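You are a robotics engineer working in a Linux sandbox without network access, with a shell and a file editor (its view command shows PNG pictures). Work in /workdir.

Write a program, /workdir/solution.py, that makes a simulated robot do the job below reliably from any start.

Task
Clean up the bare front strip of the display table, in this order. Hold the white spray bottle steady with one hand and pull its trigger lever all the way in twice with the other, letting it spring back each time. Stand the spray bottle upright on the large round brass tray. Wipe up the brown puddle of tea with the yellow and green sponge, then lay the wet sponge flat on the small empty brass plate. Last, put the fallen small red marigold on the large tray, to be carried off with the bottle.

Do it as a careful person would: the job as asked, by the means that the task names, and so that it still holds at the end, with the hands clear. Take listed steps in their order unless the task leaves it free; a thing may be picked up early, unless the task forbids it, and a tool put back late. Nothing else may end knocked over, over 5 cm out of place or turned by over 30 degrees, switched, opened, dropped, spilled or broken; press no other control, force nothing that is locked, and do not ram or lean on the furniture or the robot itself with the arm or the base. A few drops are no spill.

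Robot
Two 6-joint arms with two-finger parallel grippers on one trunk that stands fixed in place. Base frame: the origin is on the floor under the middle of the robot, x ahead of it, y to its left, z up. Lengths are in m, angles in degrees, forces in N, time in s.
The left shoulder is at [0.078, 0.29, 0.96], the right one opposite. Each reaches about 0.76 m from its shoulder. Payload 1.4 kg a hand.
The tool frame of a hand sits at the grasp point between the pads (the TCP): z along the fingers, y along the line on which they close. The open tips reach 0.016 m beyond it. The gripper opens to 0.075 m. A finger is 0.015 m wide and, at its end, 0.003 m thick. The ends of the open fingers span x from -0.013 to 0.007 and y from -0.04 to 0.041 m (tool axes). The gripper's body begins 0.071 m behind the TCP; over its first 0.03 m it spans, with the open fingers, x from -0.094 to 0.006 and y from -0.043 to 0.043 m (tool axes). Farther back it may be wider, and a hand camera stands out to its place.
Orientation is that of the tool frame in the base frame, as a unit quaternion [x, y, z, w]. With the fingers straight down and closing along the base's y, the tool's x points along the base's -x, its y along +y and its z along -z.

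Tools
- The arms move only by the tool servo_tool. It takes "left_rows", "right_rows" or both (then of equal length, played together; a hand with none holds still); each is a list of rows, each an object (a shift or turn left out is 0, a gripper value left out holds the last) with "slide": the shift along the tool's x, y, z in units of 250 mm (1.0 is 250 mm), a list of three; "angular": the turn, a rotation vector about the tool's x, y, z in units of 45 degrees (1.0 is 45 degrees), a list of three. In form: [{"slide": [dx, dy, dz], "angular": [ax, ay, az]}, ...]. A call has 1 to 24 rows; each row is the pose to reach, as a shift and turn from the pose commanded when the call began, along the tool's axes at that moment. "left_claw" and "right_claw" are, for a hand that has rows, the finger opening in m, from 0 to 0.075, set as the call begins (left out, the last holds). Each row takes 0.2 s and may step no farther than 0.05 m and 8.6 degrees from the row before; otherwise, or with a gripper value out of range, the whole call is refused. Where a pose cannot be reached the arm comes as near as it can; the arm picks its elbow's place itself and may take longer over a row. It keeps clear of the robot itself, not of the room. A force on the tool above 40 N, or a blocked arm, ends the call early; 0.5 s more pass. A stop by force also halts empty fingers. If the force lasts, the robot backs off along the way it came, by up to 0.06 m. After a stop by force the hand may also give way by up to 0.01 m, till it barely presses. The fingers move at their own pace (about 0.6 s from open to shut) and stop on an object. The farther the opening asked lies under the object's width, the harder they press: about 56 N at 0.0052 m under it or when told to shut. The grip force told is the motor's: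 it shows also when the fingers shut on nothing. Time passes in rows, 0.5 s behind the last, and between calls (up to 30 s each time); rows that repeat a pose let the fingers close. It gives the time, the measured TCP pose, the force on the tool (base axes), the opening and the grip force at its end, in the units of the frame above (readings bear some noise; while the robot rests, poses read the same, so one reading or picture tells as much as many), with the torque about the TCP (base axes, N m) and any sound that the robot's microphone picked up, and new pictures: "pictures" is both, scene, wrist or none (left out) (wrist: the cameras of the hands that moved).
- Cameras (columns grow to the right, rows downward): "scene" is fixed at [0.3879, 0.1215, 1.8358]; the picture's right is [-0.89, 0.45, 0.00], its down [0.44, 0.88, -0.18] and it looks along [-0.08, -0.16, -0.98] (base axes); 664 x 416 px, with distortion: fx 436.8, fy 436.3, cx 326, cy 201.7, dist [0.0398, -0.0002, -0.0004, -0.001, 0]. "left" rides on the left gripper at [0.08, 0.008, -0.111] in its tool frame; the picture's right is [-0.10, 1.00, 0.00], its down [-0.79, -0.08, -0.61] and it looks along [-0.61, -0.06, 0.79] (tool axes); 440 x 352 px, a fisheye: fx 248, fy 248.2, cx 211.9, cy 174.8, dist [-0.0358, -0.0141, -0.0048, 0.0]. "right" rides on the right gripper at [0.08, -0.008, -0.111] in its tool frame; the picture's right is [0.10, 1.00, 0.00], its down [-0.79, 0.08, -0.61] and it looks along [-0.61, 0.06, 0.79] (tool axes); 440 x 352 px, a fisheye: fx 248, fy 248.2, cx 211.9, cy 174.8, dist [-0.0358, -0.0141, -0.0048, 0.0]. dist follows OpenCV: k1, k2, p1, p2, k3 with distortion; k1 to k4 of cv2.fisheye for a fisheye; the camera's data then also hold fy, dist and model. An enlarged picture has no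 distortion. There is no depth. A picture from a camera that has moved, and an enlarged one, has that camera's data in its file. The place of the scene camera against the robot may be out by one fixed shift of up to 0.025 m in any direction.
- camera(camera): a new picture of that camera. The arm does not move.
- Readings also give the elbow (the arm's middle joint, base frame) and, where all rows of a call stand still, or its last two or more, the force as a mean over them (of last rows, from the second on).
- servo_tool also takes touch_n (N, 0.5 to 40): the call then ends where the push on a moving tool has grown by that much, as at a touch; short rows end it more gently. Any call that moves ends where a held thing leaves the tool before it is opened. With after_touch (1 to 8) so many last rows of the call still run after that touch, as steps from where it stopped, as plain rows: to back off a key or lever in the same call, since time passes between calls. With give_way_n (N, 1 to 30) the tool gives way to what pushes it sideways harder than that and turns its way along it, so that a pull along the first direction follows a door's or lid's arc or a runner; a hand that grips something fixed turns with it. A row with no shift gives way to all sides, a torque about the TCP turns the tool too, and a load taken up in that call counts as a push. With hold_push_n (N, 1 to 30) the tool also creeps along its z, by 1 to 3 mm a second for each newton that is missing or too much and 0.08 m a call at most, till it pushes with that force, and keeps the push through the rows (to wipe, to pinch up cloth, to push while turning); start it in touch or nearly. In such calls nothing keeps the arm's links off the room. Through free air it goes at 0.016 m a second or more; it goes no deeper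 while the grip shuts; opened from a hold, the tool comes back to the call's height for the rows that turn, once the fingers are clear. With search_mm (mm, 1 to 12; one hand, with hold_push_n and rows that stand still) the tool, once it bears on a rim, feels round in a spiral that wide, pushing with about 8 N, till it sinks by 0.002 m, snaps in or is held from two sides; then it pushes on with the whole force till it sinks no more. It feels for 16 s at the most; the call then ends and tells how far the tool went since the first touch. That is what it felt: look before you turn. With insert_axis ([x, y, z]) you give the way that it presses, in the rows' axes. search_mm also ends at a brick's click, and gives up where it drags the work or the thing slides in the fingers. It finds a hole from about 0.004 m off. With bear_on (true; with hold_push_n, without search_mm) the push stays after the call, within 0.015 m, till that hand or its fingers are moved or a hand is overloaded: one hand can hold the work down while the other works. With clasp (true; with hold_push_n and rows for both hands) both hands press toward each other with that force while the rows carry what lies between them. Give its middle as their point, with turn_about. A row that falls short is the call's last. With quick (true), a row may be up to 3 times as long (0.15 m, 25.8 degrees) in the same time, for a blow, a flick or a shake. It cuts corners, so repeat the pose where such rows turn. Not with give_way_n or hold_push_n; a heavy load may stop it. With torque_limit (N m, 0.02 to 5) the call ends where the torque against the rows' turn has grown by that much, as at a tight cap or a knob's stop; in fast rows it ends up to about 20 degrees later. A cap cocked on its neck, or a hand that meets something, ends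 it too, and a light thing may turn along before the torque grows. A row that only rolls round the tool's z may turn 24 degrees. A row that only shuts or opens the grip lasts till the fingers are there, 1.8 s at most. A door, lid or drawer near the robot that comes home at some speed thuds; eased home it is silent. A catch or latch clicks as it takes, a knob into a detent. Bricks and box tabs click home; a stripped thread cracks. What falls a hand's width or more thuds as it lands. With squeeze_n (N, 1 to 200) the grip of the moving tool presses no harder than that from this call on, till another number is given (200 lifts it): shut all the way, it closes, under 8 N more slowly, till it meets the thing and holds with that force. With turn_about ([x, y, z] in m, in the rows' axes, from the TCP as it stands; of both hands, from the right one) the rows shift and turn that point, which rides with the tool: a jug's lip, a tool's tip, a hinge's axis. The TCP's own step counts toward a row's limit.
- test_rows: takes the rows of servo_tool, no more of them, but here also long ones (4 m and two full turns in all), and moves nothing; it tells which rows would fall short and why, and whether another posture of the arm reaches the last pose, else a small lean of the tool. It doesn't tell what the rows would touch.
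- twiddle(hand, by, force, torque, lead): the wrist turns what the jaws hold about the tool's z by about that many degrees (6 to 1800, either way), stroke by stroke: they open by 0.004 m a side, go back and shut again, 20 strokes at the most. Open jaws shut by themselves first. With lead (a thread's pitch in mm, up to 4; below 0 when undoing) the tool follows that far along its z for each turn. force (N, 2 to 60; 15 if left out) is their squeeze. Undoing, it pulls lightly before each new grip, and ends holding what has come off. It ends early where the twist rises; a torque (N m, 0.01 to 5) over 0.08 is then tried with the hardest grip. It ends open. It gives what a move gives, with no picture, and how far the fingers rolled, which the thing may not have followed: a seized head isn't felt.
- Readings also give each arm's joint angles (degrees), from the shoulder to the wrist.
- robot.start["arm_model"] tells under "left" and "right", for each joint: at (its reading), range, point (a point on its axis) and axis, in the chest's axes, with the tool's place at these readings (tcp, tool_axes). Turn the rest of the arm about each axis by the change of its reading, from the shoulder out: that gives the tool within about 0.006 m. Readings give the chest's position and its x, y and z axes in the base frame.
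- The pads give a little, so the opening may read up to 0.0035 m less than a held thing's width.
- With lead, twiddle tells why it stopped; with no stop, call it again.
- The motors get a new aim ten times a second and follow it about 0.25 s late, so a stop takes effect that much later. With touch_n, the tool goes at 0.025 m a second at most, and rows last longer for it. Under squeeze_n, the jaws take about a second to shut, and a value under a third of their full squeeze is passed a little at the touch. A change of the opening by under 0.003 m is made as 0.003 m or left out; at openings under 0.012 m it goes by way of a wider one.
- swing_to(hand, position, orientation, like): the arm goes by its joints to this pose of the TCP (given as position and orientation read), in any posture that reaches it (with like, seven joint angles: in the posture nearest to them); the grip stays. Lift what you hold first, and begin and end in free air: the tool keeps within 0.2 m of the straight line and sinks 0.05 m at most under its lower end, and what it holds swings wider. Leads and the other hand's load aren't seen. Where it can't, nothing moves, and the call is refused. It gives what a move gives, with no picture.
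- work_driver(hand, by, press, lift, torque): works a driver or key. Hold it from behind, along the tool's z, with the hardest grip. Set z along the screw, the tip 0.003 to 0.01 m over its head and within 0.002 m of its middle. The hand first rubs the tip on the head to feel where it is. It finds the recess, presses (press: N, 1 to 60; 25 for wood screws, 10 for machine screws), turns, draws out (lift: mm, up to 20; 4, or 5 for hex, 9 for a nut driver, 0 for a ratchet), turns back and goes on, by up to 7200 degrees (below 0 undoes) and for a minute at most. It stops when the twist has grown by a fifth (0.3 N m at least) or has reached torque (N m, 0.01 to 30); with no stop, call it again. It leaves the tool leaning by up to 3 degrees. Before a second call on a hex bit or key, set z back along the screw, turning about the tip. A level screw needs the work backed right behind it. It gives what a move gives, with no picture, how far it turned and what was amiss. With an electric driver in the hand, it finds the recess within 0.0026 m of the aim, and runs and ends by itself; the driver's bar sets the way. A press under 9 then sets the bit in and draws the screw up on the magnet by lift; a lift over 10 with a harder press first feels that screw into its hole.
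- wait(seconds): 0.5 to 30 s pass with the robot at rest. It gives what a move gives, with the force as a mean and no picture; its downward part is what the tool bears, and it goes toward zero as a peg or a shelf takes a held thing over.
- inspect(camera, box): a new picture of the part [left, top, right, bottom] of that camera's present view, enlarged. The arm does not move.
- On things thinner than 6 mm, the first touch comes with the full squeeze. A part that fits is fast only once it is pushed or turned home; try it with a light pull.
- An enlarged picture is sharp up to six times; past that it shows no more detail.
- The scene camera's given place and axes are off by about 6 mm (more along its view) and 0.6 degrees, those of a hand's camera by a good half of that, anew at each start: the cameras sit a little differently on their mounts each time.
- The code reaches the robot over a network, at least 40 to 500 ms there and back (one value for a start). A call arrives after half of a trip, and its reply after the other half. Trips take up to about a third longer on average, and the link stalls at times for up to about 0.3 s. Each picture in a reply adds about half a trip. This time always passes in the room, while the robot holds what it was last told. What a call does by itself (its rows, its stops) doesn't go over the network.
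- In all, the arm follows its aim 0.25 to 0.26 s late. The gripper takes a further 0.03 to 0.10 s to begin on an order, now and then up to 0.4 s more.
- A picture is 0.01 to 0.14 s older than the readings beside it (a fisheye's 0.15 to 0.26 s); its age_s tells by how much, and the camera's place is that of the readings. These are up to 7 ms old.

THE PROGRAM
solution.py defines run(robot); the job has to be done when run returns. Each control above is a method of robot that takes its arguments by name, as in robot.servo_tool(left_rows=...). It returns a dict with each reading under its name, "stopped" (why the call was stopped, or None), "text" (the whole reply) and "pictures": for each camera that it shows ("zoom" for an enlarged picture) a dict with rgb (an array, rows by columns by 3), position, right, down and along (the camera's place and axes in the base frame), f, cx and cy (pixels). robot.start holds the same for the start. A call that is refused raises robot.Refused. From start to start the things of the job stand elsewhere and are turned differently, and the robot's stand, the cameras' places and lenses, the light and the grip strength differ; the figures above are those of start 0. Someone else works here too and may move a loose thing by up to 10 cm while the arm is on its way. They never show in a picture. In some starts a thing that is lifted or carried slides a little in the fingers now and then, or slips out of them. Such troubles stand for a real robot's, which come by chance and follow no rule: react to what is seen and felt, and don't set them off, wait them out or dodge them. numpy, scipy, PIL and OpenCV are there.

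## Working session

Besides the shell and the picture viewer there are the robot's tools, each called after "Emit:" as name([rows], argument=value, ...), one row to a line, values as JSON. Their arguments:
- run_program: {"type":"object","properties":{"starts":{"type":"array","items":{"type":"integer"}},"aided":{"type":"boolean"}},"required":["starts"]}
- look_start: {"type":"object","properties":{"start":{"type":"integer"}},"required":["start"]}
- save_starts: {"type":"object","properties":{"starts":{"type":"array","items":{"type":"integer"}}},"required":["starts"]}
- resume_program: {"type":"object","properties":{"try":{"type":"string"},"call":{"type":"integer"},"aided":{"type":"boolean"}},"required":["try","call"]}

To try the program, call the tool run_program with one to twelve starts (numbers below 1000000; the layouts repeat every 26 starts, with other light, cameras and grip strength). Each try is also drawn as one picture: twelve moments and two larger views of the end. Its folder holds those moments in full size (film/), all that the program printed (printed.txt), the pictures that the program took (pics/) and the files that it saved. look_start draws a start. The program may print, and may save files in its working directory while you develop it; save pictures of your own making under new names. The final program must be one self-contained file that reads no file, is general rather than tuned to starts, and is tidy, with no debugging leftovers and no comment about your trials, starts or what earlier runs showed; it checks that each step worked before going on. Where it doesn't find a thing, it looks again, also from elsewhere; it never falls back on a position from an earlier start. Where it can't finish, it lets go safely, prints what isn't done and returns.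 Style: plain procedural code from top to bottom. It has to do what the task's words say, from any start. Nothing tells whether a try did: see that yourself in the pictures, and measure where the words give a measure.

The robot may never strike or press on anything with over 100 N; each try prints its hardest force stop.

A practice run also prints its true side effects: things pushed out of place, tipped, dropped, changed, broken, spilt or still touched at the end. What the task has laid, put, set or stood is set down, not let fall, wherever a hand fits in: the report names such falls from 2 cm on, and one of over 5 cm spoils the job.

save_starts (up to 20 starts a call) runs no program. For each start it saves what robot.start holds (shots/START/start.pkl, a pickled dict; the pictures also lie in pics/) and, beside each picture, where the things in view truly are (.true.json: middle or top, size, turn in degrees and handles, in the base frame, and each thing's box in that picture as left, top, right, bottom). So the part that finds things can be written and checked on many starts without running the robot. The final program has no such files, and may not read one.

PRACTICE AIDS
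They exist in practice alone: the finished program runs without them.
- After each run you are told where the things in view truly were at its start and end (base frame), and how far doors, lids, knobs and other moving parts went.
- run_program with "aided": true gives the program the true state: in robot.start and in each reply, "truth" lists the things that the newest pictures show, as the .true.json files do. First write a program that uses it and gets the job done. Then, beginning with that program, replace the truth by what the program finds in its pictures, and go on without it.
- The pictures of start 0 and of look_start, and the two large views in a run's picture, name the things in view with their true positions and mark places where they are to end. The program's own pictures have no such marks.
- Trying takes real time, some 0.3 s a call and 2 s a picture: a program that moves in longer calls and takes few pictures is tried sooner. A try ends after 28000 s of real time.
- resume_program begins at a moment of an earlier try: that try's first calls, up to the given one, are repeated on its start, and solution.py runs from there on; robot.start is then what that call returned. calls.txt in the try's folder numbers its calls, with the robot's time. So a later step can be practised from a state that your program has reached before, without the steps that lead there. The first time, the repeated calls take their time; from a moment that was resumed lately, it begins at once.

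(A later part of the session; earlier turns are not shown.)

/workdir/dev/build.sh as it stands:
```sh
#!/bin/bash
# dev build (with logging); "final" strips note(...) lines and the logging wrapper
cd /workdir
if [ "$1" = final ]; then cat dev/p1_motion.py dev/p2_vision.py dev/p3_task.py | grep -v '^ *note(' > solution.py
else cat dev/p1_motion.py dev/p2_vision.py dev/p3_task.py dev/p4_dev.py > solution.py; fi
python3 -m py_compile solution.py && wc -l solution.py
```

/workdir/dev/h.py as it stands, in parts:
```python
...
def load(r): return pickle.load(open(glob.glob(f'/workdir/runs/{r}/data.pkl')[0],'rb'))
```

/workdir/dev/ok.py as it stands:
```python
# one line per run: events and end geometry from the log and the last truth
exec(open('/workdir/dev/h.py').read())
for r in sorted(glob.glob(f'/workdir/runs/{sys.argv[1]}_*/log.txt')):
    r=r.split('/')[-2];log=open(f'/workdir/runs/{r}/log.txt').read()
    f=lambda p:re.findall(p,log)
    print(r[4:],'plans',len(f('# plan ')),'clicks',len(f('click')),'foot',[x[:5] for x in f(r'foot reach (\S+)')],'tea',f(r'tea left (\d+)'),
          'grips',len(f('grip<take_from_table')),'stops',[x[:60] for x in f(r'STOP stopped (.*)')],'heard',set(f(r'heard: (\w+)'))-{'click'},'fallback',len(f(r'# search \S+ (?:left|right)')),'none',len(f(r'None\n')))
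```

```bash
cd /workdir && python3 dev/t70.py 59; python3 dev/t63.py 59 | tail -12; python3 dev/ok.py 059 | cut -c1-200; grep -A8 '# closer' runs/059_start2008/log.txt | tail -20 | cut -c1-200
```

```text
l 8 free F [-1.   0.7  1.8] [2.6 1.4 0.6] [2.1 2.6 2.7 3.1 6.  6.1] Fz [1.6 1.7 2.1 2.2 2.3 2.6] sag [ 3.2 -0.2  6.9] [ 6.  6.  7.  8. 11. 11.]
 before grip |F| [0.8 1.4 1.7 1.8 2.2 2.8 3.3 5.1]
 first |F| [ 2.2  2.6  3.7  3.8  4.4  6.4  8.6 13.9]
 first err [-3.8  1.6 -3.5] [2.7 1.5 4. ] tries [0 0 1 0 3 2 2]
 shift in grip [0.1 0.1 0.2 0.5 1.8 1.9 1.9 2.4]
   059_start2008 err[-7.1  1.6 -4.9] F[-3.1  0.5  2. ] | err[ 1.9 -1.4  1. ] F[-3.5  0.5  1.4] | err[ 3.  -0.   1.2] F[-1.6  0.6  1.8] | err[2.2 0.4 3. ] F[ 0.1  0.  -1.2] | err[-1.3  0.1 -0.6] F[-4.   2.   2.4] |
   059_start155 err[-3.4  1.2 -6.5] F[-7.   4.7  1.7] | err[ 0.2 -0.3 -1.9] F[-4.6  2.1  0.4] | err[ 1.  -0.6  5. ] F[-4.3  2.6  2.5] | err[ 2.2 -0.8  4.9] F[-0.3  0.6  2. ] | err[ 0.   0.3 -1.7] F[-9.5  4.3  3.1] | err[-2.3 -0.7 -6.3] F[ 2.5 -2.2 -0.1] |
   059_start505 err[-1.3  0.7 -0.9] F[ 0.3 -0.4  2.1] | err[ 0.7 -0.4 -0.1] F[ 0.3 -0.5  2.7] |
   059_start515 err[-4.   2.2 -3.5] F[-3.9  0.7  1.8] | err[ 1.7 -0.9  1.1] F[-5.4  1.5  1.1] | err[ 1.7 -1.2  1.3] F[ 0.  -0.3  1.4] | err[0.4 0.2 0.9] F[-0.7 -0.8  1.9] |
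r 8 free F [-1.3 -1.1  1.7] [2.2 1.3 0.5] [2.4 3.2 3.6 3.8 4.1 5.9] Fz [1.4 1.4 1.7 1.8 1.8 2.9] sag [ 2.5 -0.1  5.4] [5. 5. 6. 6. 6. 7.]
 before grip |F| [0.9 1.1 1.6 2.  2.3 2.7 3.3 4.3]
 first |F| [1.6 1.9 1.9 2.8 2.9 3.  4.1 6.4]
 first err [0.7 0.6 1.1] [0.7 0.6 0.4] tries [0 0 4 2 2]
 shift in grip [0.3 0.3 0.3 0.4 0.5 0.9 1.2 2.2]
   059_start512 err[1.  0.7 1.6] F[0. 0. 3.] | err[ 0.4 -0.4 -1. ] F[-1.1 -0.1  1.2] | err[-0.2 -0.7 -0. ] F[-1.8 -0.2  3.9] |
   059_start2011 err[1.3 1.2 1.4] F[-6.  -1.4  1.8] | err[0.8 0.4 0.3] F[ 1.  -0.5  1. ] | err[ 0.7 -0.   1.2] F[3.2 0.7 0.1] |
   059_start517 err[0.2 0.3 0.7] F[2.1 1.4 1.1] | err[-1.  -0.2 -0.2] F[ 0.4 -0.3  2.7] |
   059_start2007 err[ 0.3 -0.5  0.2] F[0.5 1.  1.2] | err[0.5 0.5 0.3] F[ 0.7 -0.5  2.1] |
7.1 -9.0 [ 0.3 11.5] 059_start2007 50.1 7 0.023 0.023 None [-2.2 -1.6  7.5]
10.4 -7.2 [-3.3 12.2] 059_start155 49.7 1 0.023 0.023 None [-0.8  1.2 -0.3]
8.9 -6.3 [-1.7 10.8] 059_start512 44.9 7 0.0237 0.0237 None [ 3.8  4.1 -4.8]
9.6 -9.2 [-1.5 13.2] 059_start2008 50.3 6 0.0237 0.0237 None [ 1.2 -0.5 -3.3]
9.8 -7.8 [-1.4 12.4] 059_start2011 45.3 8 0.0236 0.0236 None [ 0.5  6.3 -3.8]
6.7 -7.4 [-0.4  9.9] 059_start515 50.1 4 0.0229 0.0229 None [-2.2 -2.3  1.2]
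7.1 -9.0 [ 0.3 11.5] 059_start2007 50.1 7 0.023 0.023 None [-2.2 -1.6  7.5]
4.4 -10.9 [ 3.6 11.2] 059_start505 49.9 5 0.0249 0.0249 None [ 2.8  2.2 -8.2]
4.5 -11.3 [ 3.9 11.5] 059_start517 49.5 2 0.0218 0.0222 None [-0.5  2.3  2.2]
8 8 [ 7.7 -8.6 -0.1 11.6] [2.2 1.7 2.4 1. ] [[  4.5 -11.2  -3.1  10. ]
 [ 10.3  -6.5   3.9  13.1]]
miss []
start155 plans 2 clicks 2 foot ['0.060', '0.061'] tea ['0'] grips 2 stops [] heard set() fallback 0 none 0
start2007 plans 1 clicks 2 foot ['0.058', '0.058'] tea ['21', '0'] grips 2 stops [] heard set() fallback 0 none 0
start2008 plans 2 clicks 2 foot ['0.373', '0.058', '0.058'] tea ['0'] grips 2 stops ['in row 5 (left hand): the held thing left the tool; the comm'] heard set() fallback 0 none 0
start2011 plans 2 clicks 2 foot ['0.065', '0.065'] tea ['0'] grips 2 stops [] heard set() fallback 0 none 2
start505 plans 1 clicks 2 foot ['0.070', '0.070'] tea ['0'] grips 2 stops ['in row 24 (left hand): the arm was blocked; the commanded po'] heard set() fallback 2 none 4
start512 plans 1 clicks 2 foot ['0.062', '0.062'] tea ['0'] grips 2 stops [] heard set() fallback 0 none 0
start515 plans 1 clicks 2 foot ['0.054', '0.054'] tea ['0'] grips 2 stops [] heard set() fallback 0 none 0
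start517 plans 1 clicks 2 foot ['0.055', '0.055'] tea ['0'] grips 2 stops [] heard set() fallback 0 none 0
   # closer [-0.0006 -0.0006 -0.0016]
118 settle<sink_to r n1 at [ 0.3514 -0.0447  0.7879] err [1.  1.3 0.7] sag [3 2 4] az 84.5 p 69.9 r -0.2 F [1.7, 0.7, 0.6] gap 0.075 0.1
119 sink_to<take_from_table r n2 at [ 0.3508 -0.0462  0.7805] err [ 0.4 -0.2  0.3] sag [3 2 5] az 84.3 p 69.8 r -0.3 F [-0.1, 0.2, 2.0] gap 0.075 0.1
120 note<take_from_table camera right T:spong [0.355, -0.05, 0.766] yNone tNone z0
121 grip<take_from_table r n10 at [ 0.3505 -0.0462  0.7801] err [-0.3  0.  -0.4] sag [3 2 4] az 84.3 p 69.9 r -0.1 F [-1.3, -1.1, 1.6] gap 0.051 4.6
122 settle<take_from_table r n3 at [ 0.3444 -0.0509  0.8099] err [ -5.6  -4.7 -10.2] sag [-3 -3 -6] az 84.3 p 71.0 r 1.0 F [-0.9, -0.7, -3.2] gap 0.0508 4.8
123 settle<take_from_table r n1 at [ 0.3508 -0.0466  0.8199] err [ 0.3 -0.7 -0.1] sag [-3 -4 -6] az 84.3 p 70.1 r 0.2 F [-1.2, -0.9, -3.1] gap 0.0508 4.8
124 note<take_from_table camera right T:spong [0.355, -0.05, 0.803] yNone tNone z0
   # wipe [0.34   0.0705 0.75  ] 0.025 82.55
--
   # closer [ 0.0044  0.0008 -0.0009]
166 settle<sink_to l n1 at [0.4611 0.1347 0.7768] err [-7.1  1.6 -4.9] sag [-4 -2  1] az -22.6 p 51.2 r 0.1 F [-3.1, 0.5, 2.0] gap 0.0557 0.1
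167 settle<sink_to l n1 at [0.4701 0.1318 0.7826] err [ 1.9 -1.4  1. ] sag [-2 -3  2] az -22.4 p 49.7 r 0.1 F [-3.5, 0.5, 1.4] gap 0.0557 0.1
168 settle<sink_to l n1 at [0.4712 0.1332 0.7829] err [ 3.  -0.   1.2] sag [ 1 -3  3] az -22.2 p 49.5 r 0.1 F [-1.6, 0.6, 1.8] gap 0.0557 0.1
169 sink_to<take_from_table l n3 at [0.4704 0.1336 0.7777] err [2.2 0.4 3. ] sag [ 3 -3  6] az -22.4 p 49.4 r -0.2 F [0.1, 0.0, -1.2] gap 0.0557 0.0
170 sink_to<take_from_table l n1 at [0.4669 0.1333 0.7741] err [-1.3  0.1 -0.6] sag [ 2 -3  6] az -22.7 p 50.3 r -0.1 F [-4.0, 2.0, 2.4] gap 0.0557 0.2
171 note<take_from_table camera left T:red m [0.466, 0.141, 0.762] y-131.0 t0 z0.75
172 grip<take_from_table l n10 at [0.4669 0.1332 0.7741] err [ 0.  -0.1  0. ] sag [ 2 -3  6] az -22.8 p 50.3 r -0.1 F [-2.4, 1.0, 2.0] gap 0.0237 5.5
173 settle<take_from_table l n3 at [0.4643 0.1351 0.8035] err [ -3.5   1.5 -10.6] sag [-2 -1 -5] az -22.7 p 51.4 r 0.0 F [-2.5, 0.7, -2.1] gap 0.0237 5.4
```

```bash
cd /workdir && grep -n 'None' runs/059_start505/log.txt runs/059_start2011/log.txt | grep '#' | cut -c1-200; grep -n -B2 -A6 'STOP' runs/059_start2008/log.txt | cut -c1-220
```

```text
runs/059_start505/log.txt:5:   # mount left (None [ 0.0028  0.0022 -0.0082] None)
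runs/059_start505/log.txt:220:   # search find_marigold scene None
runs/059_start505/log.txt:222:   # search find_marigold scene None
runs/059_start505/log.txt:245:   # search find_marigold scene None
runs/059_start505/log.txt:247:   # search find_marigold scene None
runs/059_start2011/log.txt:5:   # mount left ([ 0.0002  0.0065 -0.0037] [ 0.0009  0.0061 -0.0039] None)
runs/059_start2011/log.txt:235:   # search find_marigold scene None
runs/059_start2011/log.txt:256:   # search find_marigold scene None
72-65 look<carry_to_tray camera scene T:spray [0.487, -0.016, 0.886] y-37.0 t1 z0.749 trig -0.0
73-   # goal [0.4205 0.3047 0.9755] -29.95
74:66 lead_bottle<carry_to_tray l n24 at [ 0.4914 -0.035   1.0926] err [  67.  -345.7   -9.1] sag [  63 -342   -6] az -38.8 p 15.0 r -2.3 F [-0.3, -0.1, -0.2] gap 0.0 41.3 STOP stopped in row 5 (left hand): the held thin
75-67 note<lead_bottle camera scene T:spray [0.483, -0.011, 0.885] y-39.0 t0 z0.75 trig -0.0
76-   # release [-5.695  -8.2709  0.4621] [ 0.5347 -0.0653  0.8399]
77-68 grip<let_go l n5 at [ 0.4911 -0.0355  1.0927] err [-0.3 -0.5  0.1] sag [0 0 0] az -38.9 p 15.0 r -2.4 F [-0.6, 1.2, 0.5] gap 0.075 0.0
78-69 let_go<release_bottle l n6 at [0.4066 0.0325 1.0963] err [ 1.1 -1.1  3.5] sag [ 1 -1  4] az -38.7 p 14.7 r -2.4 F [2.9, -4.0, 1.9] gap 0.075 0.1
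79-70 fold_to<park l n21 at [0.1513 0.4932 1.0695] err [ 2.6  2.9 -0.5] sag [3 3 0] az 64.3 p 59.5 r 0.2 F [1.8, 0.1, 0.2] gap 0.075 0.0
80-71 look<search camera scene T:spray [0.483, -0.011, 0.885] y-39.0 t0 z0.75 trig -0.0
```

```bash
cd /workdir && dev/build.sh final && awk 'length>125' solution.py | wc -l && grep -c 'note(' solution.py; cp solution.py dev/final_v3.py
```

```text
1402 solution.py
0
0
```

Emit:
run_program(starts=[2013,2014,2015,2016,2017,2018,2019,2020,2021,2022,2023,2024])

```text
start 2013: the program ran to its end; ended at 290 s after 161 calls; force stops 0; side effects: none; picture: runs/060_start2013/film.png
truly, at the start (base frame, m): spray bottle middle [0.583, -0.057, 0.885], turned -178.0 degrees; spray bottle trigger middle [0.62, -0.055, 0.975], turned to -0.0 degrees (shut 0.0, open 20.0); large brass tray middle [0.494, 0.349, 0.76], turned -172.0 degrees; sponge middle [0.455, -0.109, 0.766]; empty brass plate middle [0.478, -0.334, 0.758], turned 114.0 degrees; red marigold middle [0.537, 0.125, 0.762], turned 38.0 degrees
truly, at the end (base frame, m): spray bottle middle [0.492, 0.324, 0.889], turned 159.0 degrees; spray bottle trigger middle [0.526, 0.311, 0.979], turned to -0.0 degrees (shut 0.0, open 20.0); large brass tray middle [0.496, 0.352, 0.76], turned -173.0 degrees; sponge middle [0.481, -0.334, 0.77]; empty brass plate middle [0.478, -0.334, 0.758], turned 114.0 degrees; red marigold middle [0.516, 0.43, 0.766], turned 45.0 degrees
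truly, parts that move: spray bottle trigger turns from 0 (shut) to 20 (open) degrees: -0 at the start, -0 to 20 on the way, -0 at the end; rose-frocked doll rider turns from -70 (shut) to 70 (open) degrees: -0 at the start, -0 to -0 on the way, -0 at the end; canopy tassel turns from -60 (shut) to 60 (open) degrees: 0 at the start, 0 to 0 on the way, 0 at the end; canopy tassel turns from -60 (shut) to 60 (open) degrees: 0 at the start, 0 to 0 on the way, 0 at the end; swing switch turns from 0 (shut) to 24 (open) degrees: -0 at the start, -0 to -0 on the way, -0 at the end; blue-frocked doll rider turns from -70 (shut) to 70 (open) degrees: -0 at the start, -0 to -0 on the way, -0 at the end; umbrella ride canopy turns from 0 (shut) to 360 (open) degrees: -0 at the start, -0 to -0 on the way, -0 at the end; canopy tassel turns from -60 (shut) to 60 (open) degrees: 0 at the start, 0 to 0 on the way, 0 at the end
The whole job is done.

start 2014: the program ran to its end; ended at 256 s after 173 calls; force stops 0; side effects: none; picture: runs/060_start2014/film.png
truly, at the start (base frame, m): spray bottle middle [0.481, -0.093, 0.885], turned -176.0 degrees; spray bottle trigger middle [0.518, -0.091, 0.975], turned to -0.0 degrees (shut 0.0, open 20.0); large brass tray middle [0.433, 0.261, 0.76], turned 146.0 degrees; sponge middle [0.353, -0.135, 0.766]; empty brass plate middle [0.447, -0.311, 0.758], turned -132.0 degrees; red marigold middle [0.499, 0.018, 0.762], turned -162.0 degrees; yellow sari doll middle [0.645, 0.001, 0.841], turned 90.0 degrees
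truly, at the end (base frame, m): spray bottle middle [0.444, 0.278, 0.889], turned 147.0 degrees; spray bottle trigger middle [0.475, 0.258, 0.979], turned to -0.0 degrees (shut 0.0, open 20.0); large brass tray middle [0.433, 0.261, 0.76], turned 146.0 degrees; sponge middle [0.452, -0.313, 0.77]; empty brass plate middle [0.447, -0.311, 0.758], turned -132.0 degrees; red marigold middle [0.405, 0.196, 0.766], turned -66.0 degrees
truly, parts that move: spray bottle trigger turns from 0 (shut) to 20 (open) degrees: -0 at the start, -0 to 20 on the way, -0 at the end; canopy tassel turns from -60 (shut) to 60 (open) degrees: 0 at the start, 0 to 0 on the way, 0 at the end; swing switch turns from 0 (shut) to 24 (open) degrees: -0 at the start, -0 to -0 on the way, -0 at the end; canopy tassel turns from -60 (shut) to 60 (open) degrees: 0 at the start, 0 to 0 on the way, 0 at the end; rose-frocked doll rider turns from -70 (shut) to 70 (open) degrees: -0 at the start, -0 to -0 on the way, -0 at the end; blue-frocked doll rider turns from -70 (shut) to 70 (open) degrees: -0 at the start, -0 to -0 on the way, -0 at the end; canopy tassel turns from -60 (shut) to 60 (open) degrees: 0 at the start, 0 to 0 on the way, 0 at the end; blonde doll's right arm turns from 0 (shut) to 130 (open) degrees: 61.5 at the start, 61.5 to 61.5 on the way, 61.5 at the end
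The whole job is done.

start 2015: the program ran to its end; ended at 262 s after 191 calls; force stops 0; side effects: marigold step tipped; picture: runs/060_start2015/film.png
truly, at the start (base frame, m): spray bottle middle [0.491, -0.118, 0.885], turned 100.0 degrees; spray bottle trigger middle [0.498, -0.154, 0.975], turned to -0.0 degrees (shut 0.0, open 20.0); large brass tray middle [0.44, 0.307, 0.76], turned 150.0 degrees; sponge middle [0.343, -0.12, 0.766]; empty brass plate middle [0.384, -0.275, 0.758], turned 85.0 degrees; red marigold middle [0.547, -0.017, 0.762], turned -142.0 degrees; clay dancer figurine middle [0.641, 0.337, 0.823], turned 2.0 degrees
truly, at the end (base frame, m): spray bottle middle [0.436, 0.303, 0.889], turned 149.0 degrees; spray bottle trigger middle [0.467, 0.284, 0.979], turned to -0.0 degrees (shut 0.0, open 20.0); large brass tray middle [0.44, 0.307, 0.76], turned 150.0 degrees; sponge middle [0.386, -0.273, 0.77]; empty brass plate middle [0.384, -0.275, 0.758], turned 85.0 degrees; red marigold middle [0.401, 0.243, 0.767], turned 7.0 degrees
truly, parts that move: spray bottle trigger turns from 0 (shut) to 20 (open) degrees: -0 at the start, -0 to 20 on the way, -0 at the end; rose-frocked doll rider turns from -70 (shut) to 70 (open) degrees: -0 at the start, -0 to -0 on the way, -0 at the end; blue-frocked doll rider turns from -70 (shut) to 70 (open) degrees: -0 at the start, -0 to -0 on the way, -0 at the end; canopy tassel turns from -60 (shut) to 60 (open) degrees: 0 at the start, 0 to 0 on the way, 0 at the end; canopy tassel turns from -60 (shut) to 60 (open) degrees: 0 at the start, 0 to 0 on the way, 0 at the end; swing switch turns from 0 (shut) to 24 (open) degrees: -0 at the start, -0 to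 -0 on the way, -0 at the end; canopy tassel turns from -60 (shut) to 60 (open) degrees: 0 at the start, 0 to 0 on the way, 0 at the end; umbrella ride canopy turns from 0 (shut) to 360 (open) degrees: -0 at the start, -0 to -0 on the way, -0 at the end
The whole job is done.

start 2016: the program ran to its end; ended at 267 s after 201 calls; force stops 0; side effects: none; picture: runs/060_start2016/film.png
truly, at the start (base frame, m): spray bottle middle [0.527, -0.078, 0.885], turned 78.0 degrees; spray bottle trigger middle [0.52, -0.114, 0.975], turned to -0.0 degrees (shut 0.0, open 20.0); large brass tray middle [0.433, 0.204, 0.76], turned 90.0 degrees; sponge middle [0.405, -0.093, 0.766]; empty brass plate middle [0.441, -0.314, 0.758], turned 148.0 degrees; red marigold middle [0.485, 0.038, 0.762], turned -51.0 degrees; yellow sari doll middle [0.657, 0.001, 0.841], turned 90.0 degrees
truly, at the end (base frame, m): spray bottle middle [0.426, 0.211, 0.889], turned -42.0 degrees; spray bottle trigger middle [0.398, 0.235, 0.979], turned to -0.0 degrees (shut 0.0, open 20.0); large brass tray middle [0.433, 0.204, 0.76], turned 90.0 degrees; sponge middle [0.441, -0.316, 0.77]; empty brass plate middle [0.441, -0.314, 0.758], turned 148.0 degrees; red marigold middle [0.383, 0.141, 0.766], turned 30.0 degrees
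truly, parts that move: spray bottle trigger turns from 0 (shut) to 20 (open) degrees: -0 at the start, -0 to 20 on the way, -0 at the end; swing switch turns from 0 (shut) to 24 (open) degrees: -0 at the start, -0 to -0 on the way, -0 at the end; umbrella switch turns from 0 (shut) to 24 (open) degrees: -0 at the start, -0 to -0 on the way, -0 at the end; carousel switch turns from 0 (shut) to 24 (open) degrees: -0 at the start, -0 to -0 on the way, -0 at the end; blonde doll's left arm turns from 0 (shut) to 130 (open) degrees: 6 at the start, 6 to 6 on the way, 6 at the end; blonde doll's right arm turns from 0 (shut) to 130 (open) degrees: 61.5 at the start, 61.5 to 61.5 on the way, 61.5 at the end; lights switch turns from 0 (shut) to 24 (open) degrees: 24 at the start, 24 to 24 on the way, 24 at the end; rose-frocked doll rider turns from -70 (shut) to 70 (open) degrees: -0 at the start, -0 to -0 on the way, -0 at the end
The whole job is done.

start 2017: the program ran to its end; ended at 194 s after 157 calls; force stops 0; side effects: none; picture: runs/060_start2017/film.png
truly, at the start (base frame, m): spray bottle middle [0.481, -0.067, 0.885], turned 163.0 degrees; spray bottle trigger middle [0.516, -0.078, 0.975], turned to -0.0 degrees (shut 0.0, open 20.0); large brass tray middle [0.404, 0.353, 0.76], turned 74.0 degrees; sponge middle [0.355, -0.055, 0.766]; empty brass plate middle [0.469, -0.267, 0.758], turned -22.0 degrees; red marigold middle [0.538, 0.06, 0.762], turned 41.0 degrees; yellow sari doll middle [0.662, 0.051, 0.841], turned 90.0 degrees; carousel switch middle [0.674, -0.429, 0.802], turned to -0.0 degrees (shut 0.0, open 24.0); umbrella switch middle [0.674, -0.382, 0.802], turned to -0.0 degrees (shut 0.0, open 24.0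); lights switch middle [0.675, -0.476, 0.802], turned to 24.0 degrees (shut 0.0, open 24.0)
truly, at the end (base frame, m): spray bottle middle [0.412, 0.36, 0.889], turned 161.0 degrees; spray bottle trigger middle [0.447, 0.348, 0.979], turned to -0.0 degrees (shut 0.0, open 20.0); large brass tray middle [0.404, 0.353, 0.76], turned 74.0 degrees; sponge middle [0.471, -0.264, 0.77]; empty brass plate middle [0.469, -0.267, 0.758], turned -22.0 degrees; red marigold middle [0.379, 0.284, 0.766], turned 138.0 degrees
truly, parts that move: spray bottle trigger turns from 0 (shut) to 20 (open) degrees: -0 at the start, -0 to 20 on the way, -0 at the end; carousel switch turns from 0 (shut) to 24 (open) degrees: -0 at the start, -0 to -0 on the way, -0 at the end; umbrella switch turns from 0 (shut) to 24 (open) degrees: -0 at the start, -0 to -0 on the way, -0 at the end; lights switch turns from 0 (shut) to 24 (open) degrees: 24 at the start, 24 to 24 on the way, 24 at the end; swing switch turns from 0 (shut) to 24 (open) degrees: -0 at the start, -0 to -0 on the way, -0 at the end; canopy tassel turns from -60 (shut) to 60 (open) degrees: 0 at the start, 0 to 0 on the way, 0 at the end; canopy tassel turns from -60 (shut) to 60 (open) degrees: 0 at the start, 0 to 0 on the way, 0 at the end; canopy tassel turns from -60 (shut) to 60 (open) degrees: 0 at the start, 0 to 0 on the way, 0 at the end
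The whole job is done.

start 2018: the program ran to its end; ended at 240 s after 186 calls; force stops 0; side effects: none; picture: runs/060_start2018/film.png
truly, at the start (base frame, m): spray bottle middle [0.556, -0.072, 0.885], turned -64.0 degrees; spray bottle trigger middle [0.54, -0.039, 0.975], turned to -0.0 degrees (shut 0.0, open 20.0); large brass tray middle [0.484, 0.291, 0.76], turned -79.0 degrees; sponge middle [0.438, -0.114, 0.766]; empty brass plate middle [0.453, -0.252, 0.758], turned 176.0 degrees; red marigold middle [0.574, 0.05, 0.762], turned -124.0 degrees
truly, at the end (base frame, m): spray bottle middle [0.492, 0.317, 0.889], turned -29.0 degrees; spray bottle trigger middle [0.46, 0.335, 0.979], turned to -0.0 degrees (shut 0.0, open 20.0); large brass tray middle [0.484, 0.291, 0.76], turned -79.0 degrees; sponge middle [0.455, -0.251, 0.77]; empty brass plate middle [0.453, -0.252, 0.758], turned 176.0 degrees; red marigold middle [0.462, 0.227, 0.766], turned -37.0 degrees
truly, parts that move: spray bottle trigger turns from 0 (shut) to 20 (open) degrees: -0 at the start, -0 to 20 on the way, -0 at the end; blue-frocked doll rider turns from -70 (shut) to 70 (open) degrees: -0 at the start, -0 to -0 on the way, -0 at the end; rose-frocked doll rider turns from -70 (shut) to 70 (open) degrees: -0 at the start, -0 to -0 on the way, -0 at the end; umbrella ride canopy turns from 0 (shut) to 360 (open) degrees: -0 at the start, -0 to -0 on the way, -0 at the end; canopy tassel turns from -60 (shut) to 60 (open) degrees: 0 at the start, 0 to 0 on the way, 0 at the end; swing switch turns from 0 (shut) to 24 (open) degrees: -0 at the start, -0 to -0 on the way, -0 at the end; blonde doll's right arm turns from 0 (shut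) to 130 (open) degrees: 61.5 at the start, 61.5 to 61.5 on the way, 61.5 at the end; umbrella switch turns from 0 (shut) to 24 (open) degrees: -0 at the start, -0 to -0 on the way, -0 at the end
The whole job is done.

start 2019: the program ran to its end; ended at 267 s after 165 calls; force stops 0; side effects: none; picture: runs/060_start2019/film.png
truly, at the start (base frame, m): spray bottle middle [0.529, -0.022, 0.885], turned -5.0 degrees; spray bottle trigger middle [0.492, -0.019, 0.975], turned to -0.0 degrees (shut 0.0, open 20.0); large brass tray middle [0.393, 0.281, 0.76], turned -8.0 degrees; sponge middle [0.349, -0.099, 0.766]; empty brass plate middle [0.441, -0.254, 0.758], turned -170.0 degrees; red marigold middle [0.479, 0.06, 0.762], turned -166.0 degrees
truly, at the end (base frame, m): spray bottle middle [0.394, 0.298, 0.889], turned -36.0 degrees; spray bottle trigger middle [0.364, 0.319, 0.979], turned to -0.0 degrees (shut 0.0, open 20.0); large brass tray middle [0.393, 0.281, 0.76], turned -8.0 degrees; sponge middle [0.445, -0.255, 0.77]; empty brass plate middle [0.441, -0.254, 0.758], turned -170.0 degrees; red marigold middle [0.355, 0.211, 0.766], turned -73.0 degrees
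truly, parts that move: spray bottle trigger turns from 0 (shut) to 20 (open) degrees: -0 at the start, -0 to 20 on the way, -0 at the end; rose-frocked doll rider turns from -70 (shut) to 70 (open) degrees: -0 at the start, -0 to -0 on the way, -0 at the end; blue-frocked doll rider turns from -70 (shut) to 70 (open) degrees: -0 at the start, -0 to -0 on the way, -0 at the end; canopy tassel turns from -60 (shut) to 60 (open) degrees: 0 at the start, 0 to 0 on the way, 0 at the end; canopy tassel turns from -60 (shut) to 60 (open) degrees: 0 at the start, 0 to 0 on the way, 0 at the end; umbrella ride canopy turns from 0 (shut) to 360 (open) degrees: -0 at the start, -0 to -0 on the way, -0 at the end; canopy tassel turns from -60 (shut) to 60 (open) degrees: -0 at the start, -0 to -0 on the way, -0 at the end; black-hatted doll rider turns from -70 (shut) to 70 (open) degrees: 0 at the start, 0 to 0 on the way, 0 at the end
The whole job is done.

start 2020: the program ran to its end; ended at 217 s after 165 calls; force stops 0; side effects: none; picture: runs/060_start2020/film.png
truly, at the start (base frame, m): spray bottle middle [0.576, -0.085, 0.885], turned -22.0 degrees; spray bottle trigger middle [0.542, -0.072, 0.975], turned to -0.0 degrees (shut 0.0, open 20.0); large brass tray middle [0.49, 0.208, 0.76], turned 83.0 degrees; sponge middle [0.405, -0.168, 0.766]; empty brass plate middle [0.499, -0.36, 0.758], turned -151.0 degrees; red marigold middle [0.609, 0.0, 0.762], turned -111.0 degrees
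truly, at the end (base frame, m): spray bottle middle [0.498, 0.225, 0.889], turned -41.0 degrees; spray bottle trigger middle [0.47, 0.249, 0.979], turned to -0.0 degrees (shut 0.0, open 20.0); large brass tray middle [0.49, 0.208, 0.76], turned 83.0 degrees; sponge middle [0.505, -0.36, 0.77]; empty brass plate middle [0.499, -0.36, 0.758], turned -151.0 degrees; red marigold middle [0.457, 0.155, 0.766], turned -20.0 degrees
truly, parts that move: spray bottle trigger turns from 0 (shut) to 20 (open) degrees: -0 at the start, -0 to 20 on the way, -0 at the end; canopy tassel turns from -60 (shut) to 60 (open) degrees: 0 at the start, 0 to 0 on the way, 0 at the end; canopy tassel turns from -60 (shut) to 60 (open) degrees: 0 at the start, 0 to 0 on the way, 0 at the end; rose-frocked doll rider turns from -70 (shut) to 70 (open) degrees: -0 at the start, -0 to -0 on the way, -0 at the end; blue-frocked doll rider turns from -70 (shut) to 70 (open) degrees: -0 at the start, -0 to -0 on the way, -0 at the end; umbrella ride canopy turns from 0 (shut) to 360 (open) degrees: -0 at the start, -0 to -0 on the way, -0 at the end; canopy tassel turns from -60 (shut) to 60 (open) degrees: 0 at the start, 0 to 0 on the way, 0 at the end; swing switch turns from 0 (shut) to 24 (open) degrees: -0 at the start, -0 to -0 on the way, -0 at the end
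The whole job is done.

start 2021: the program ran to its end; ended at 246 s after 177 calls; force stops 0; side effects: none; picture: runs/060_start2021/film.png
truly, at the start (base frame, m): spray bottle middle [0.53, -0.043, 0.885], turned -96.0 degrees; spray bottle trigger middle [0.534, -0.006, 0.975], turned to -0.0 degrees (shut 0.0, open 20.0); large brass tray middle [0.444, 0.339, 0.76], turned 3.0 degrees; sponge middle [0.337, -0.084, 0.766]; empty brass plate middle [0.424, -0.258, 0.758], turned 142.0 degrees; red marigold middle [0.491, 0.076, 0.762], turned -175.0 degrees; carousel switch middle [0.674, -0.429, 0.802], turned to -0.0 degrees (shut 0.0, open 24.0); umbrella switch middle [0.674, -0.382, 0.802], turned to -0.0 degrees (shut 0.0, open 24.0); lights switch middle [0.675, -0.476, 0.802], turned to 24.0 degrees (shut 0.0, open 24.0)
truly, at the end (base frame, m): spray bottle middle [0.448, 0.331, 0.889], turned 160.0 degrees; spray bottle trigger middle [0.482, 0.318, 0.979], turned to -0.0 degrees (shut 0.0, open 20.0); large brass tray middle [0.444, 0.339, 0.76], turned 3.0 degrees; sponge middle [0.428, -0.259, 0.77]; empty brass plate middle [0.424, -0.258, 0.758], turned 142.0 degrees; red marigold middle [0.422, 0.258, 0.766], turned -79.0 degrees
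truly, parts that move: spray bottle trigger turns from 0 (shut) to 20 (open) degrees: -0 at the start, -0 to 20 on the way, -0 at the end; carousel switch turns from 0 (shut) to 24 (open) degrees: -0 at the start, -0 to -0 on the way, -0 at the end; umbrella switch turns from 0 (shut) to 24 (open) degrees: -0 at the start, -0 to -0 on the way, -0 at the end; lights switch turns from 0 (shut) to 24 (open) degrees: 24 at the start, 24 to 24 on the way, 24 at the end; swing switch turns from 0 (shut) to 24 (open) degrees: -0 at the start, -0 to -0 on the way, -0 at the end; rose-frocked doll rider turns from -70 (shut) to 70 (open) degrees: -0 at the start, -0 to -0 on the way, -0 at the end; canopy tassel turns from -60 (shut) to 60 (open) degrees: 0 at the start, 0 to 0 on the way, 0 at the end; blue-frocked doll rider turns from -70 (shut) to 70 (open) degrees: -0 at the start, -0 to -0 on the way, -0 at the end
The whole job is done.

start 2022: the program ran to its end; ended at 292 s after 200 calls; force stops 0; side effects: none; picture: runs/060_start2022/film.png
truly, at the start (base frame, m): spray bottle middle [0.551, -0.076, 0.885], turned 69.0 degrees; spray bottle trigger middle [0.538, -0.111, 0.975], turned to -0.0 degrees (shut 0.0, open 20.0); large brass tray middle [0.487, 0.266, 0.76], turned 174.0 degrees; sponge middle [0.402, -0.11, 0.766]; empty brass plate middle [0.501, -0.312, 0.758], turned 133.0 degrees; red marigold middle [0.539, 0.062, 0.762], turned -37.0 degrees
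truly, at the end (base frame, m): spray bottle middle [0.494, 0.287, 0.889], turned -35.0 degrees; spray bottle trigger middle [0.464, 0.308, 0.979], turned to -0.0 degrees (shut 0.0, open 20.0); large brass tray middle [0.487, 0.266, 0.76], turned 175.0 degrees; sponge middle [0.503, -0.312, 0.77]; empty brass plate middle [0.501, -0.312, 0.758], turned 133.0 degrees; red marigold middle [0.442, 0.204, 0.766], turned 49.0 degrees
truly, parts that move: spray bottle trigger turns from 0 (shut) to 20 (open) degrees: -0 at the start, -0 to 20 on the way, -0 at the end; swing switch turns from 0 (shut) to 24 (open) degrees: -0 at the start, -0 to -0 on the way, -0 at the end; umbrella switch turns from 0 (shut) to 24 (open) degrees: -0 at the start, -0 to -0 on the way, -0 at the end; carousel switch turns from 0 (shut) to 24 (open) degrees: -0 at the start, -0 to -0 on the way, -0 at the end; rose-frocked doll rider turns from -70 (shut) to 70 (open) degrees: -0 at the start, -0 to -0 on the way, -0 at the end; blue-frocked doll rider turns from -70 (shut) to 70 (open) degrees: -0 at the start, -0 to -0 on the way, -0 at the end; umbrella ride canopy turns from 0 (shut) to 360 (open) degrees: -0 at the start, -0 to -0 on the way, -0 at the end; canopy tassel turns from -60 (shut) to 60 (open) degrees: 0 at the start, 0 to 0 on the way, 0 at the end
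The whole job is done.

start 2023: the program ran to its end; ended at 335 s after 196 calls; force stops 0; side effects: none; picture: runs/060_start2023/film.png
truly, at the start (base frame, m): spray bottle middle [0.601, -0.006, 0.885], turned 102.0 degrees; large brass tray middle [0.462, 0.255, 0.76], turned -94.0 degrees; sponge middle [0.41, -0.266, 0.766]; empty brass plate middle [0.569, -0.297, 0.758], turned 103.0 degrees; red marigold middle [0.561, 0.101, 0.762], turned -81.0 degrees
truly, at the end (base frame, m): spray bottle middle [0.464, 0.256, 0.889], turned 142.0 degrees; spray bottle trigger middle [0.493, 0.234, 0.979], turned to -0.0 degrees (shut 0.0, open 20.0); large brass tray middle [0.462, 0.255, 0.76], turned -94.0 degrees; sponge middle [0.569, -0.298, 0.77]; empty brass plate middle [0.569, -0.297, 0.758], turned 103.0 degrees; red marigold middle [0.411, 0.191, 0.766], turned -42.0 degrees
truly, parts that move: spray bottle trigger turns from 0 (shut) to 20 (open) degrees: -0 at the start, -0 to 20 on the way, -0 at the end; blue-frocked doll rider turns from -70 (shut) to 70 (open) degrees: -0 at the start, -0 to -0 on the way, -0 at the end; rose-frocked doll rider turns from -70 (shut) to 70 (open) degrees: -0 at the start, -0 to -0 on the way, -0 at the end; umbrella ride canopy turns from 0 (shut) to 360 (open) degrees: -0 at the start, -0 to -0 on the way, -0 at the end; purple-frocked doll's right arm turns from 0 (shut) to 130 (open) degrees: 2 at the start, 2 to 2 on the way, 2 at the end; purple-frocked doll's left arm turns from 0 (shut) to 130 (open) degrees: 8 at the start, 8 to 8 on the way, 8 at the end; black-hatted doll rider turns from -70 (shut) to 70 (open) degrees: 0 at the start, 0 to 0 on the way, 0 at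 the end; floral-frocked doll rider turns from -70 (shut) to 70 (open) degrees: -0 at the start, -0 to -0 on the way, -0 at the end
The whole job is done.

start 2024: the program ran to its end; ended at 260 s after 182 calls; force stops 0; side effects: none; picture: runs/060_start2024/film.png
truly, at the start (base frame, m): spray bottle middle [0.526, -0.011, 0.885], turned 120.0 degrees; spray bottle trigger middle [0.544, -0.043, 0.975], turned to -0.0 degrees (shut 0.0, open 20.0); large brass tray middle [0.456, 0.369, 0.76], turned 176.0 degrees; sponge middle [0.377, -0.024, 0.766]; empty brass plate middle [0.506, -0.198, 0.758], turned 114.0 degrees; red marigold middle [0.524, 0.098, 0.762], turned -130.0 degrees; clay dancer figurine middle [0.641, 0.387, 0.823], turned 2.0 degrees; carousel switch middle [0.674, -0.429, 0.802], turned to -0.0 degrees (shut 0.0, open 24.0); umbrella switch middle [0.674, -0.382, 0.802], turned to -0.0 degrees (shut 0.0, open 24.0); lights switch middle [0.675, -0.476, 0.802], turned to 24.0 degrees (shut 0.0, open 24.0); swing switch middle [0.674, -0.335, 0.802], turned to -0.0 degrees (shut 0.0, open 24.0)
truly, at the end (base frame, m): spray bottle middle [0.475, 0.37, 0.889], turned 157.0 degrees; spray bottle trigger middle [0.509, 0.356, 0.979], turned to -0.0 degrees (shut 0.0, open 20.0); large brass tray middle [0.456, 0.369, 0.76], turned 176.0 degrees; sponge middle [0.51, -0.198, 0.77]; empty brass plate middle [0.506, -0.198, 0.758], turned 114.0 degrees; red marigold middle [0.425, 0.295, 0.766], turned -44.0 degrees
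truly, parts that move: spray bottle trigger turns from 0 (shut) to 20 (open) degrees: -0 at the start, -0 to 20 on the way, -0 at the end; carousel switch turns from 0 (shut) to 24 (open) degrees: -0 at the start, -0 to -0 on the way, -0 at the end; umbrella switch turns from 0 (shut) to 24 (open) degrees: -0 at the start, -0 to -0 on the way, -0 at the end; lights switch turns from 0 (shut) to 24 (open) degrees: 24 at the start, 24 to 24 on the way, 24 at the end; swing switch turns from 0 (shut) to 24 (open) degrees: -0 at the start, -0 to -0 on the way, -0 at the end; blue-frocked doll rider turns from -70 (shut) to 70 (open) degrees: -0 at the start, -0 to -0 on the way, -0 at the end; rose-frocked doll rider turns from -70 (shut) to 70 (open) degrees: -0 at the start, -0 to -0 on the way, -0 at the end; umbrella ride canopy turns from 0 (shut) to 360 (open) degrees: -0 at the start, -0 to -0 on the way, -0 at the end
The whole job is done.
```

```bash
cd /workdir; sed -n 125,191p runs/060_start2015/calls.txt | awk '{printf "%s:%s:%s  ", $1,$2,substr($4,1,3)}'; echo; ls runs/060_start2015/pics/*.png | tail -32 | xargs -n1 basename | tr '\n' ' '; python3 - <<'E'
import cv2,glob,numpy as np
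f=sorted(glob.glob('/workdir/runs/060_start2015/pics/*left*.png'))[-5:]+sorted(glob.glob('/workdir/runs/060_start2015/pics/*zoom*.png'))[-1:]
ims=[]
for x in f:
    im=cv2.resize(cv2.imread(x),(440,352)); cv2.putText(im,x.split('/')[-1],(5,20),0,0.7,(0,0,255),2); ims.append(im)
cv2.imwrite('/workdir/dev/v.png',np.vstack([np.hstack(ims[:3]),np.hstack(ims[3:])]))
E
```

```text
125:176.4:cam  126:177.8:ser  127:178.9:ser  128:179.8:ser  129:180.7:ser  130:180.9:cam  131:181.8:ser  132:182.9:ser  133:187.4:ser  134:188.7:ser  135:189.7:ser  136:193.5:ser  137:194.6:ser  138:196.7:ser  139:198.3:ser  140:203.9:ser  141:204.8:ser  142:205.0:cam  143:205.3:cam  144:206.1:cam  145:206.3:ins  146:208.0:cam  147:213.6:ser  148:213.7:cam  149:215.7:ser  150:216.7:ser  151:216.8:cam  152:218.2:ser  153:219.1:ser  154:219.9:ser  155:221.0:ser  156:221.8:ser  157:222.0:cam  158:223.0:ser  159:223.9:ser  160:224.7:ser  161:226.1:ser  162:227.1:ser  163:231.6:ser  164:232.8:ser  165:236.6:ser  166:236.7:cam  167:238.3:ser  168:240.0:ser  169:240.9:ser  170:242.0:ser  171:243.8:ser  172:245.5:ser  173:251.0:ser  174:251.2:cam  175:251.4:cam  176:252.2:cam  177:252.4:ins  178:254.1:cam  179:254.4:cam  180:255.2:cam  181:255.4:ins  182:257.2:cam  183:257.5:cam  184:257.9:cam  185:258.1:cam  186:258.4:cam  187:259.1:cam  188:259.4:ins  189:261.2:cam  190:261.5:cam  191:261.8:ins  
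139_zoom.png 140_scene.png 143_left.png 147_left.png 152_left.png 166_scene.png 167_scene.png 168_scene.png 169_zoom.png 170_scene.png 172_left.png 175_left.png 182_left.png 192_left.png 201_scene.png 202_scene.png 203_scene.png 204_zoom.png 205_scene.png 206_scene.png 207_scene.png 208_zoom.png 209_scene.png 210_scene.png 211_scene.png 212_scene.png 213_scene.png 214_scene.png 215_zoom.png 216_scene.png 217_scene.png 218_zoom.png 
```

View /workdir/dev/v.png

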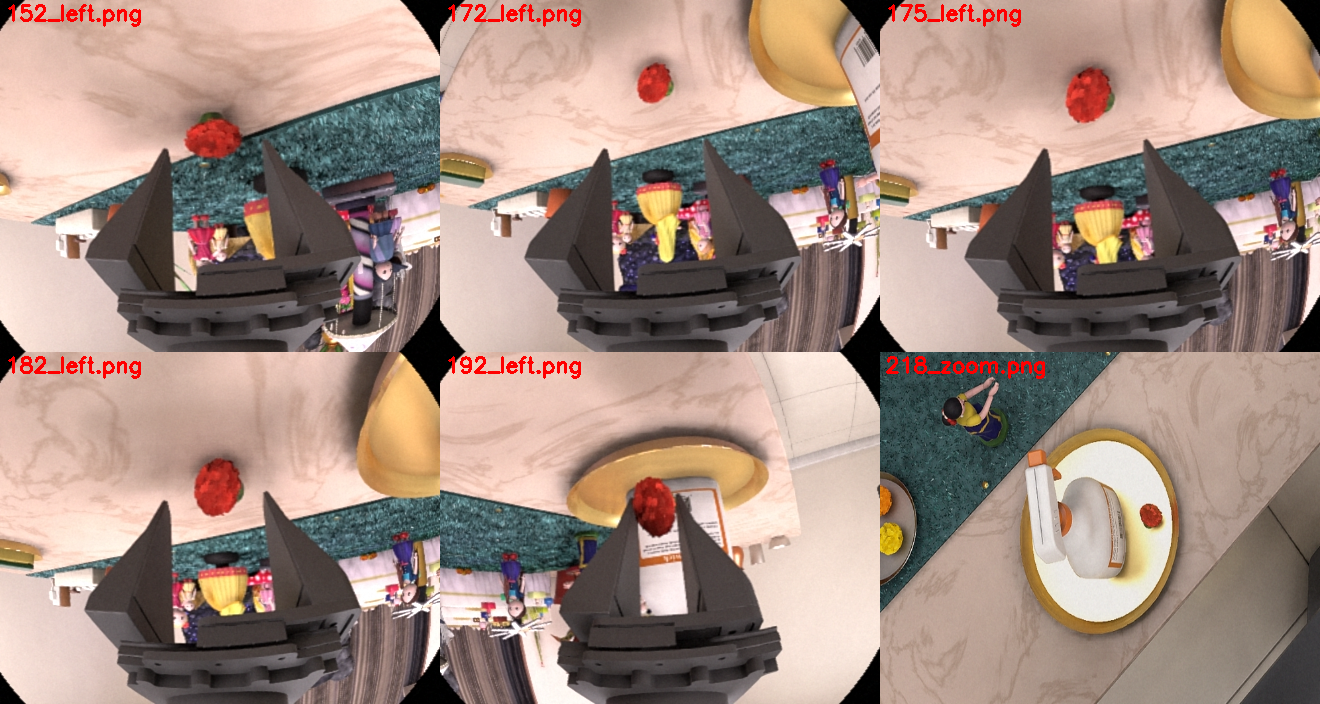

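```bash
cd /workdir; python3 - <<'E'
import re,glob
n=0;lost=[]
for f in sorted(glob.glob('/workdir/runs/*/log.txt')):
    t=open(f).read()
    i=t.find('grip<take_from_table l')
    if i<0: continue
    n+=1
    t=t[i:]
    stops=re.findall(r'\n\d+ (\S+) l n(\d+) at \[(.*?)\].*STOP stopped in row (\d+) .*held thing',t)
    tl=[int(x) for x in re.findall(r'T:red m \[.*?\] y\S+ t(\d+)',t)]
    if stops or (tl and max(tl)>25): print(f.split('/')[-2],[(s[0],s[1],s[3],s[2].split()[-1]) for s in stops],tl[:14])
print(n)
E
python3 - <<'E'
import pickle
s=pickle.load(open('/workdir/shots/0/start.pkl','rb'))
print(s['arm_model']['left']['range'])
E
```

```text
024_start131 [] [1, 16, 180, 180, 180, 180, 180, 180, 180]
030_start168 [('settle<carry', '4', '4', '0.7842')] [1, 6, 57, 57, 57, 57, 57, 57, 57, 57, 57, 57, 57, 57]
053_start505 [] [0, 0, 0, 0, 0, 0, 0, 0, 0, 0, 0, 0, 0, 0]
163
[[-148.0, 173.0], [-88.0, 118.0], [0.0, 0.0], [2.0, 175.0], [-88.0, 88.0], [2.0, 178.0], [-118.0, 118.0]]
```

```bash
cd /workdir && cat > solution.py <<'E'
def run(robot):
    r = robot.start
    print(r["left_position"], r["left_finger_gap"], r["left_grip_force"], r["stopped"])
    r = robot.camera(camera="left")
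    print([(t["name"], t["centre"], t.get("tilt")) for t in r["truth"] if "marig" in t["name"]])
E
```

```text
(no output)
```

Emit:
resume_program(try="060_start2015", call=135, aided=true)

```text
start 2015: the program ran to its end; ended at 190 s after 1 calls; force stops 0; side effects: marigold step is still touched; picture: runs/061_start2015/film.png
truly, at the start (base frame, m): spray bottle middle [0.491, -0.118, 0.885], turned 100.0 degrees; spray bottle trigger middle [0.498, -0.154, 0.975], turned to -0.0 degrees (shut 0.0, open 20.0); large brass tray middle [0.44, 0.307, 0.76], turned 150.0 degrees; sponge middle [0.343, -0.12, 0.766]; empty brass plate middle [0.384, -0.275, 0.758], turned 85.0 degrees; red marigold middle [0.547, -0.017, 0.762], turned -142.0 degrees; clay dancer figurine middle [0.641, 0.337, 0.823], turned 2.0 degrees
truly, at the end (base frame, m): spray bottle middle [0.436, 0.303, 0.889], turned 149.0 degrees; spray bottle trigger middle [0.467, 0.284, 0.979], turned to -0.0 degrees (shut 0.0, open 20.0); large brass tray middle [0.44, 0.307, 0.76], turned 150.0 degrees; sponge middle [0.386, -0.273, 0.77]; empty brass plate middle [0.384, -0.275, 0.758], turned 85.0 degrees; red marigold middle [0.547, -0.016, 0.799], turned -143.0 degrees; yellow sari doll middle [0.692, -0.041, 0.841], turned 90.0 degrees; small potted plant middle [0.673, -0.255, 0.825], turned -90.0 degrees; rose-frocked doll rider middle [0.856, -0.022, 0.868], turned to -0.0 degrees (shut -70.0, open 70.0); blue-frocked doll rider middle [0.856, 0.059, 0.868], turned to -0.0 degrees (shut -70.0, open 70.0); clay dancer figurine middle [0.641, 0.337, 0.823], turned 2.0 degrees; swing switch middle [0.674, -0.385, 0.802], turned to -0.0 degrees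 (shut 0.0, open 24.0); floral-frocked doll rider middle [0.933, -0.047, 0.868], turned to -0.0 degrees (shut -70.0, open 70.0); black-hatted doll rider middle [0.933, 0.084, 0.884], turned to 0.0 degrees (shut -70.0, open 70.0); umbrella ride canopy middle [0.912, 0.019, 1.041], turned to -0.0 degrees (shut 0.0, open 360.0); umbrella switch middle [0.674, -0.432, 0.802], turned to -0.0 degrees (shut 0.0, open 24.0)
truly, parts that move: spray bottle trigger turns from 0 (shut) to 20 (open) degrees: -0 at the start, -0 to 20 on the way, -0 at the end; rose-frocked doll rider turns from -70 (shut) to 70 (open) degrees: -0 at the start, -0 to -0 on the way, -0 at the end; blue-frocked doll rider turns from -70 (shut) to 70 (open) degrees: -0 at the start, -0 to -0 on the way, -0 at the end; swing switch turns from 0 (shut) to 24 (open) degrees: -0 at the start, -0 to -0 on the way, -0 at the end; umbrella ride canopy turns from 0 (shut) to 360 (open) degrees: -0 at the start, -0 to -0 on the way, -0 at the end; umbrella switch turns from 0 (shut) to 24 (open) degrees: -0 at the start, -0 to -0 on the way, -0 at the end; carousel switch turns from 0 (shut) to 24 (open) degrees: -0 at the start, -0 to -0 on the way, -0 at the end; lights switch turns from 0 (shut) to 24 (open) degrees: 24 at the start, 24 to 24 on the way, 24 at the end
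[0.5502, -0.0262, 0.8191] 0.0249 4.1 None
[('red marigold', [0.547, -0.016, 0.799], 0)]
```

Emit:
resume_program(try="060_start2015", call=136, aided=true)

```text
start 2015: the program ran to its end; ended at 194 s after 1 calls; force stops 0; side effects: marigold step tipped; picture: runs/062_start2015/film.png
truly, at the start (base frame, m): spray bottle middle [0.491, -0.118, 0.885], turned 100.0 degrees; spray bottle trigger middle [0.498, -0.154, 0.975], turned to -0.0 degrees (shut 0.0, open 20.0); large brass tray middle [0.44, 0.307, 0.76], turned 150.0 degrees; sponge middle [0.343, -0.12, 0.766]; empty brass plate middle [0.384, -0.275, 0.758], turned 85.0 degrees; red marigold middle [0.547, -0.017, 0.762], turned -142.0 degrees; clay dancer figurine middle [0.641, 0.337, 0.823], turned 2.0 degrees
truly, at the end (base frame, m): spray bottle middle [0.436, 0.303, 0.889], turned 149.0 degrees; spray bottle trigger middle [0.467, 0.284, 0.979], turned to -0.0 degrees (shut 0.0, open 20.0); large brass tray middle [0.44, 0.307, 0.76], turned 150.0 degrees; sponge middle [0.386, -0.273, 0.77]; empty brass plate middle [0.384, -0.275, 0.758], turned 85.0 degrees; red marigold middle [0.431, 0.118, 0.765], turned -67.0 degrees; clay dancer figurine middle [0.641, 0.337, 0.823], turned 2.0 degrees; yellow sari doll middle [0.692, -0.041, 0.841], turned 90.0 degrees
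truly, parts that move: spray bottle trigger turns from 0 (shut) to 20 (open) degrees: -0 at the start, -0 to -0 on the way, -0 at the end; rose-frocked doll rider turns from -70 (shut) to 70 (open) degrees: -0 at the start, -0 to -0 on the way, -0 at the end; blue-frocked doll rider turns from -70 (shut) to 70 (open) degrees: -0 at the start, -0 to -0 on the way, -0 at the end; swing switch turns from 0 (shut) to 24 (open) degrees: -0 at the start, -0 to -0 on the way, -0 at the end; floral-frocked doll rider turns from -70 (shut) to 70 (open) degrees: -0 at the start, -0 to -0 on the way, -0 at the end; black-hatted doll rider turns from -70 (shut) to 70 (open) degrees: 0 at the start, 0 to 0 on the way, 0 at the end; umbrella ride canopy turns from 0 (shut) to 360 (open) degrees: -0 at the start, -0 to -0 on the way, -0 at the end; umbrella switch turns from 0 (shut) to 24 (open) degrees: -0 at the start, -0 to -0 on the way, -0 at the end
[0.4072, 0.1382, 0.8326] 0.0003 0.0 stopped in row 14 (left hand): the held thing left the tool; the commanded pose is now the measured one
[('red marigold', [0.431, 0.118, 0.765], 90)]
```

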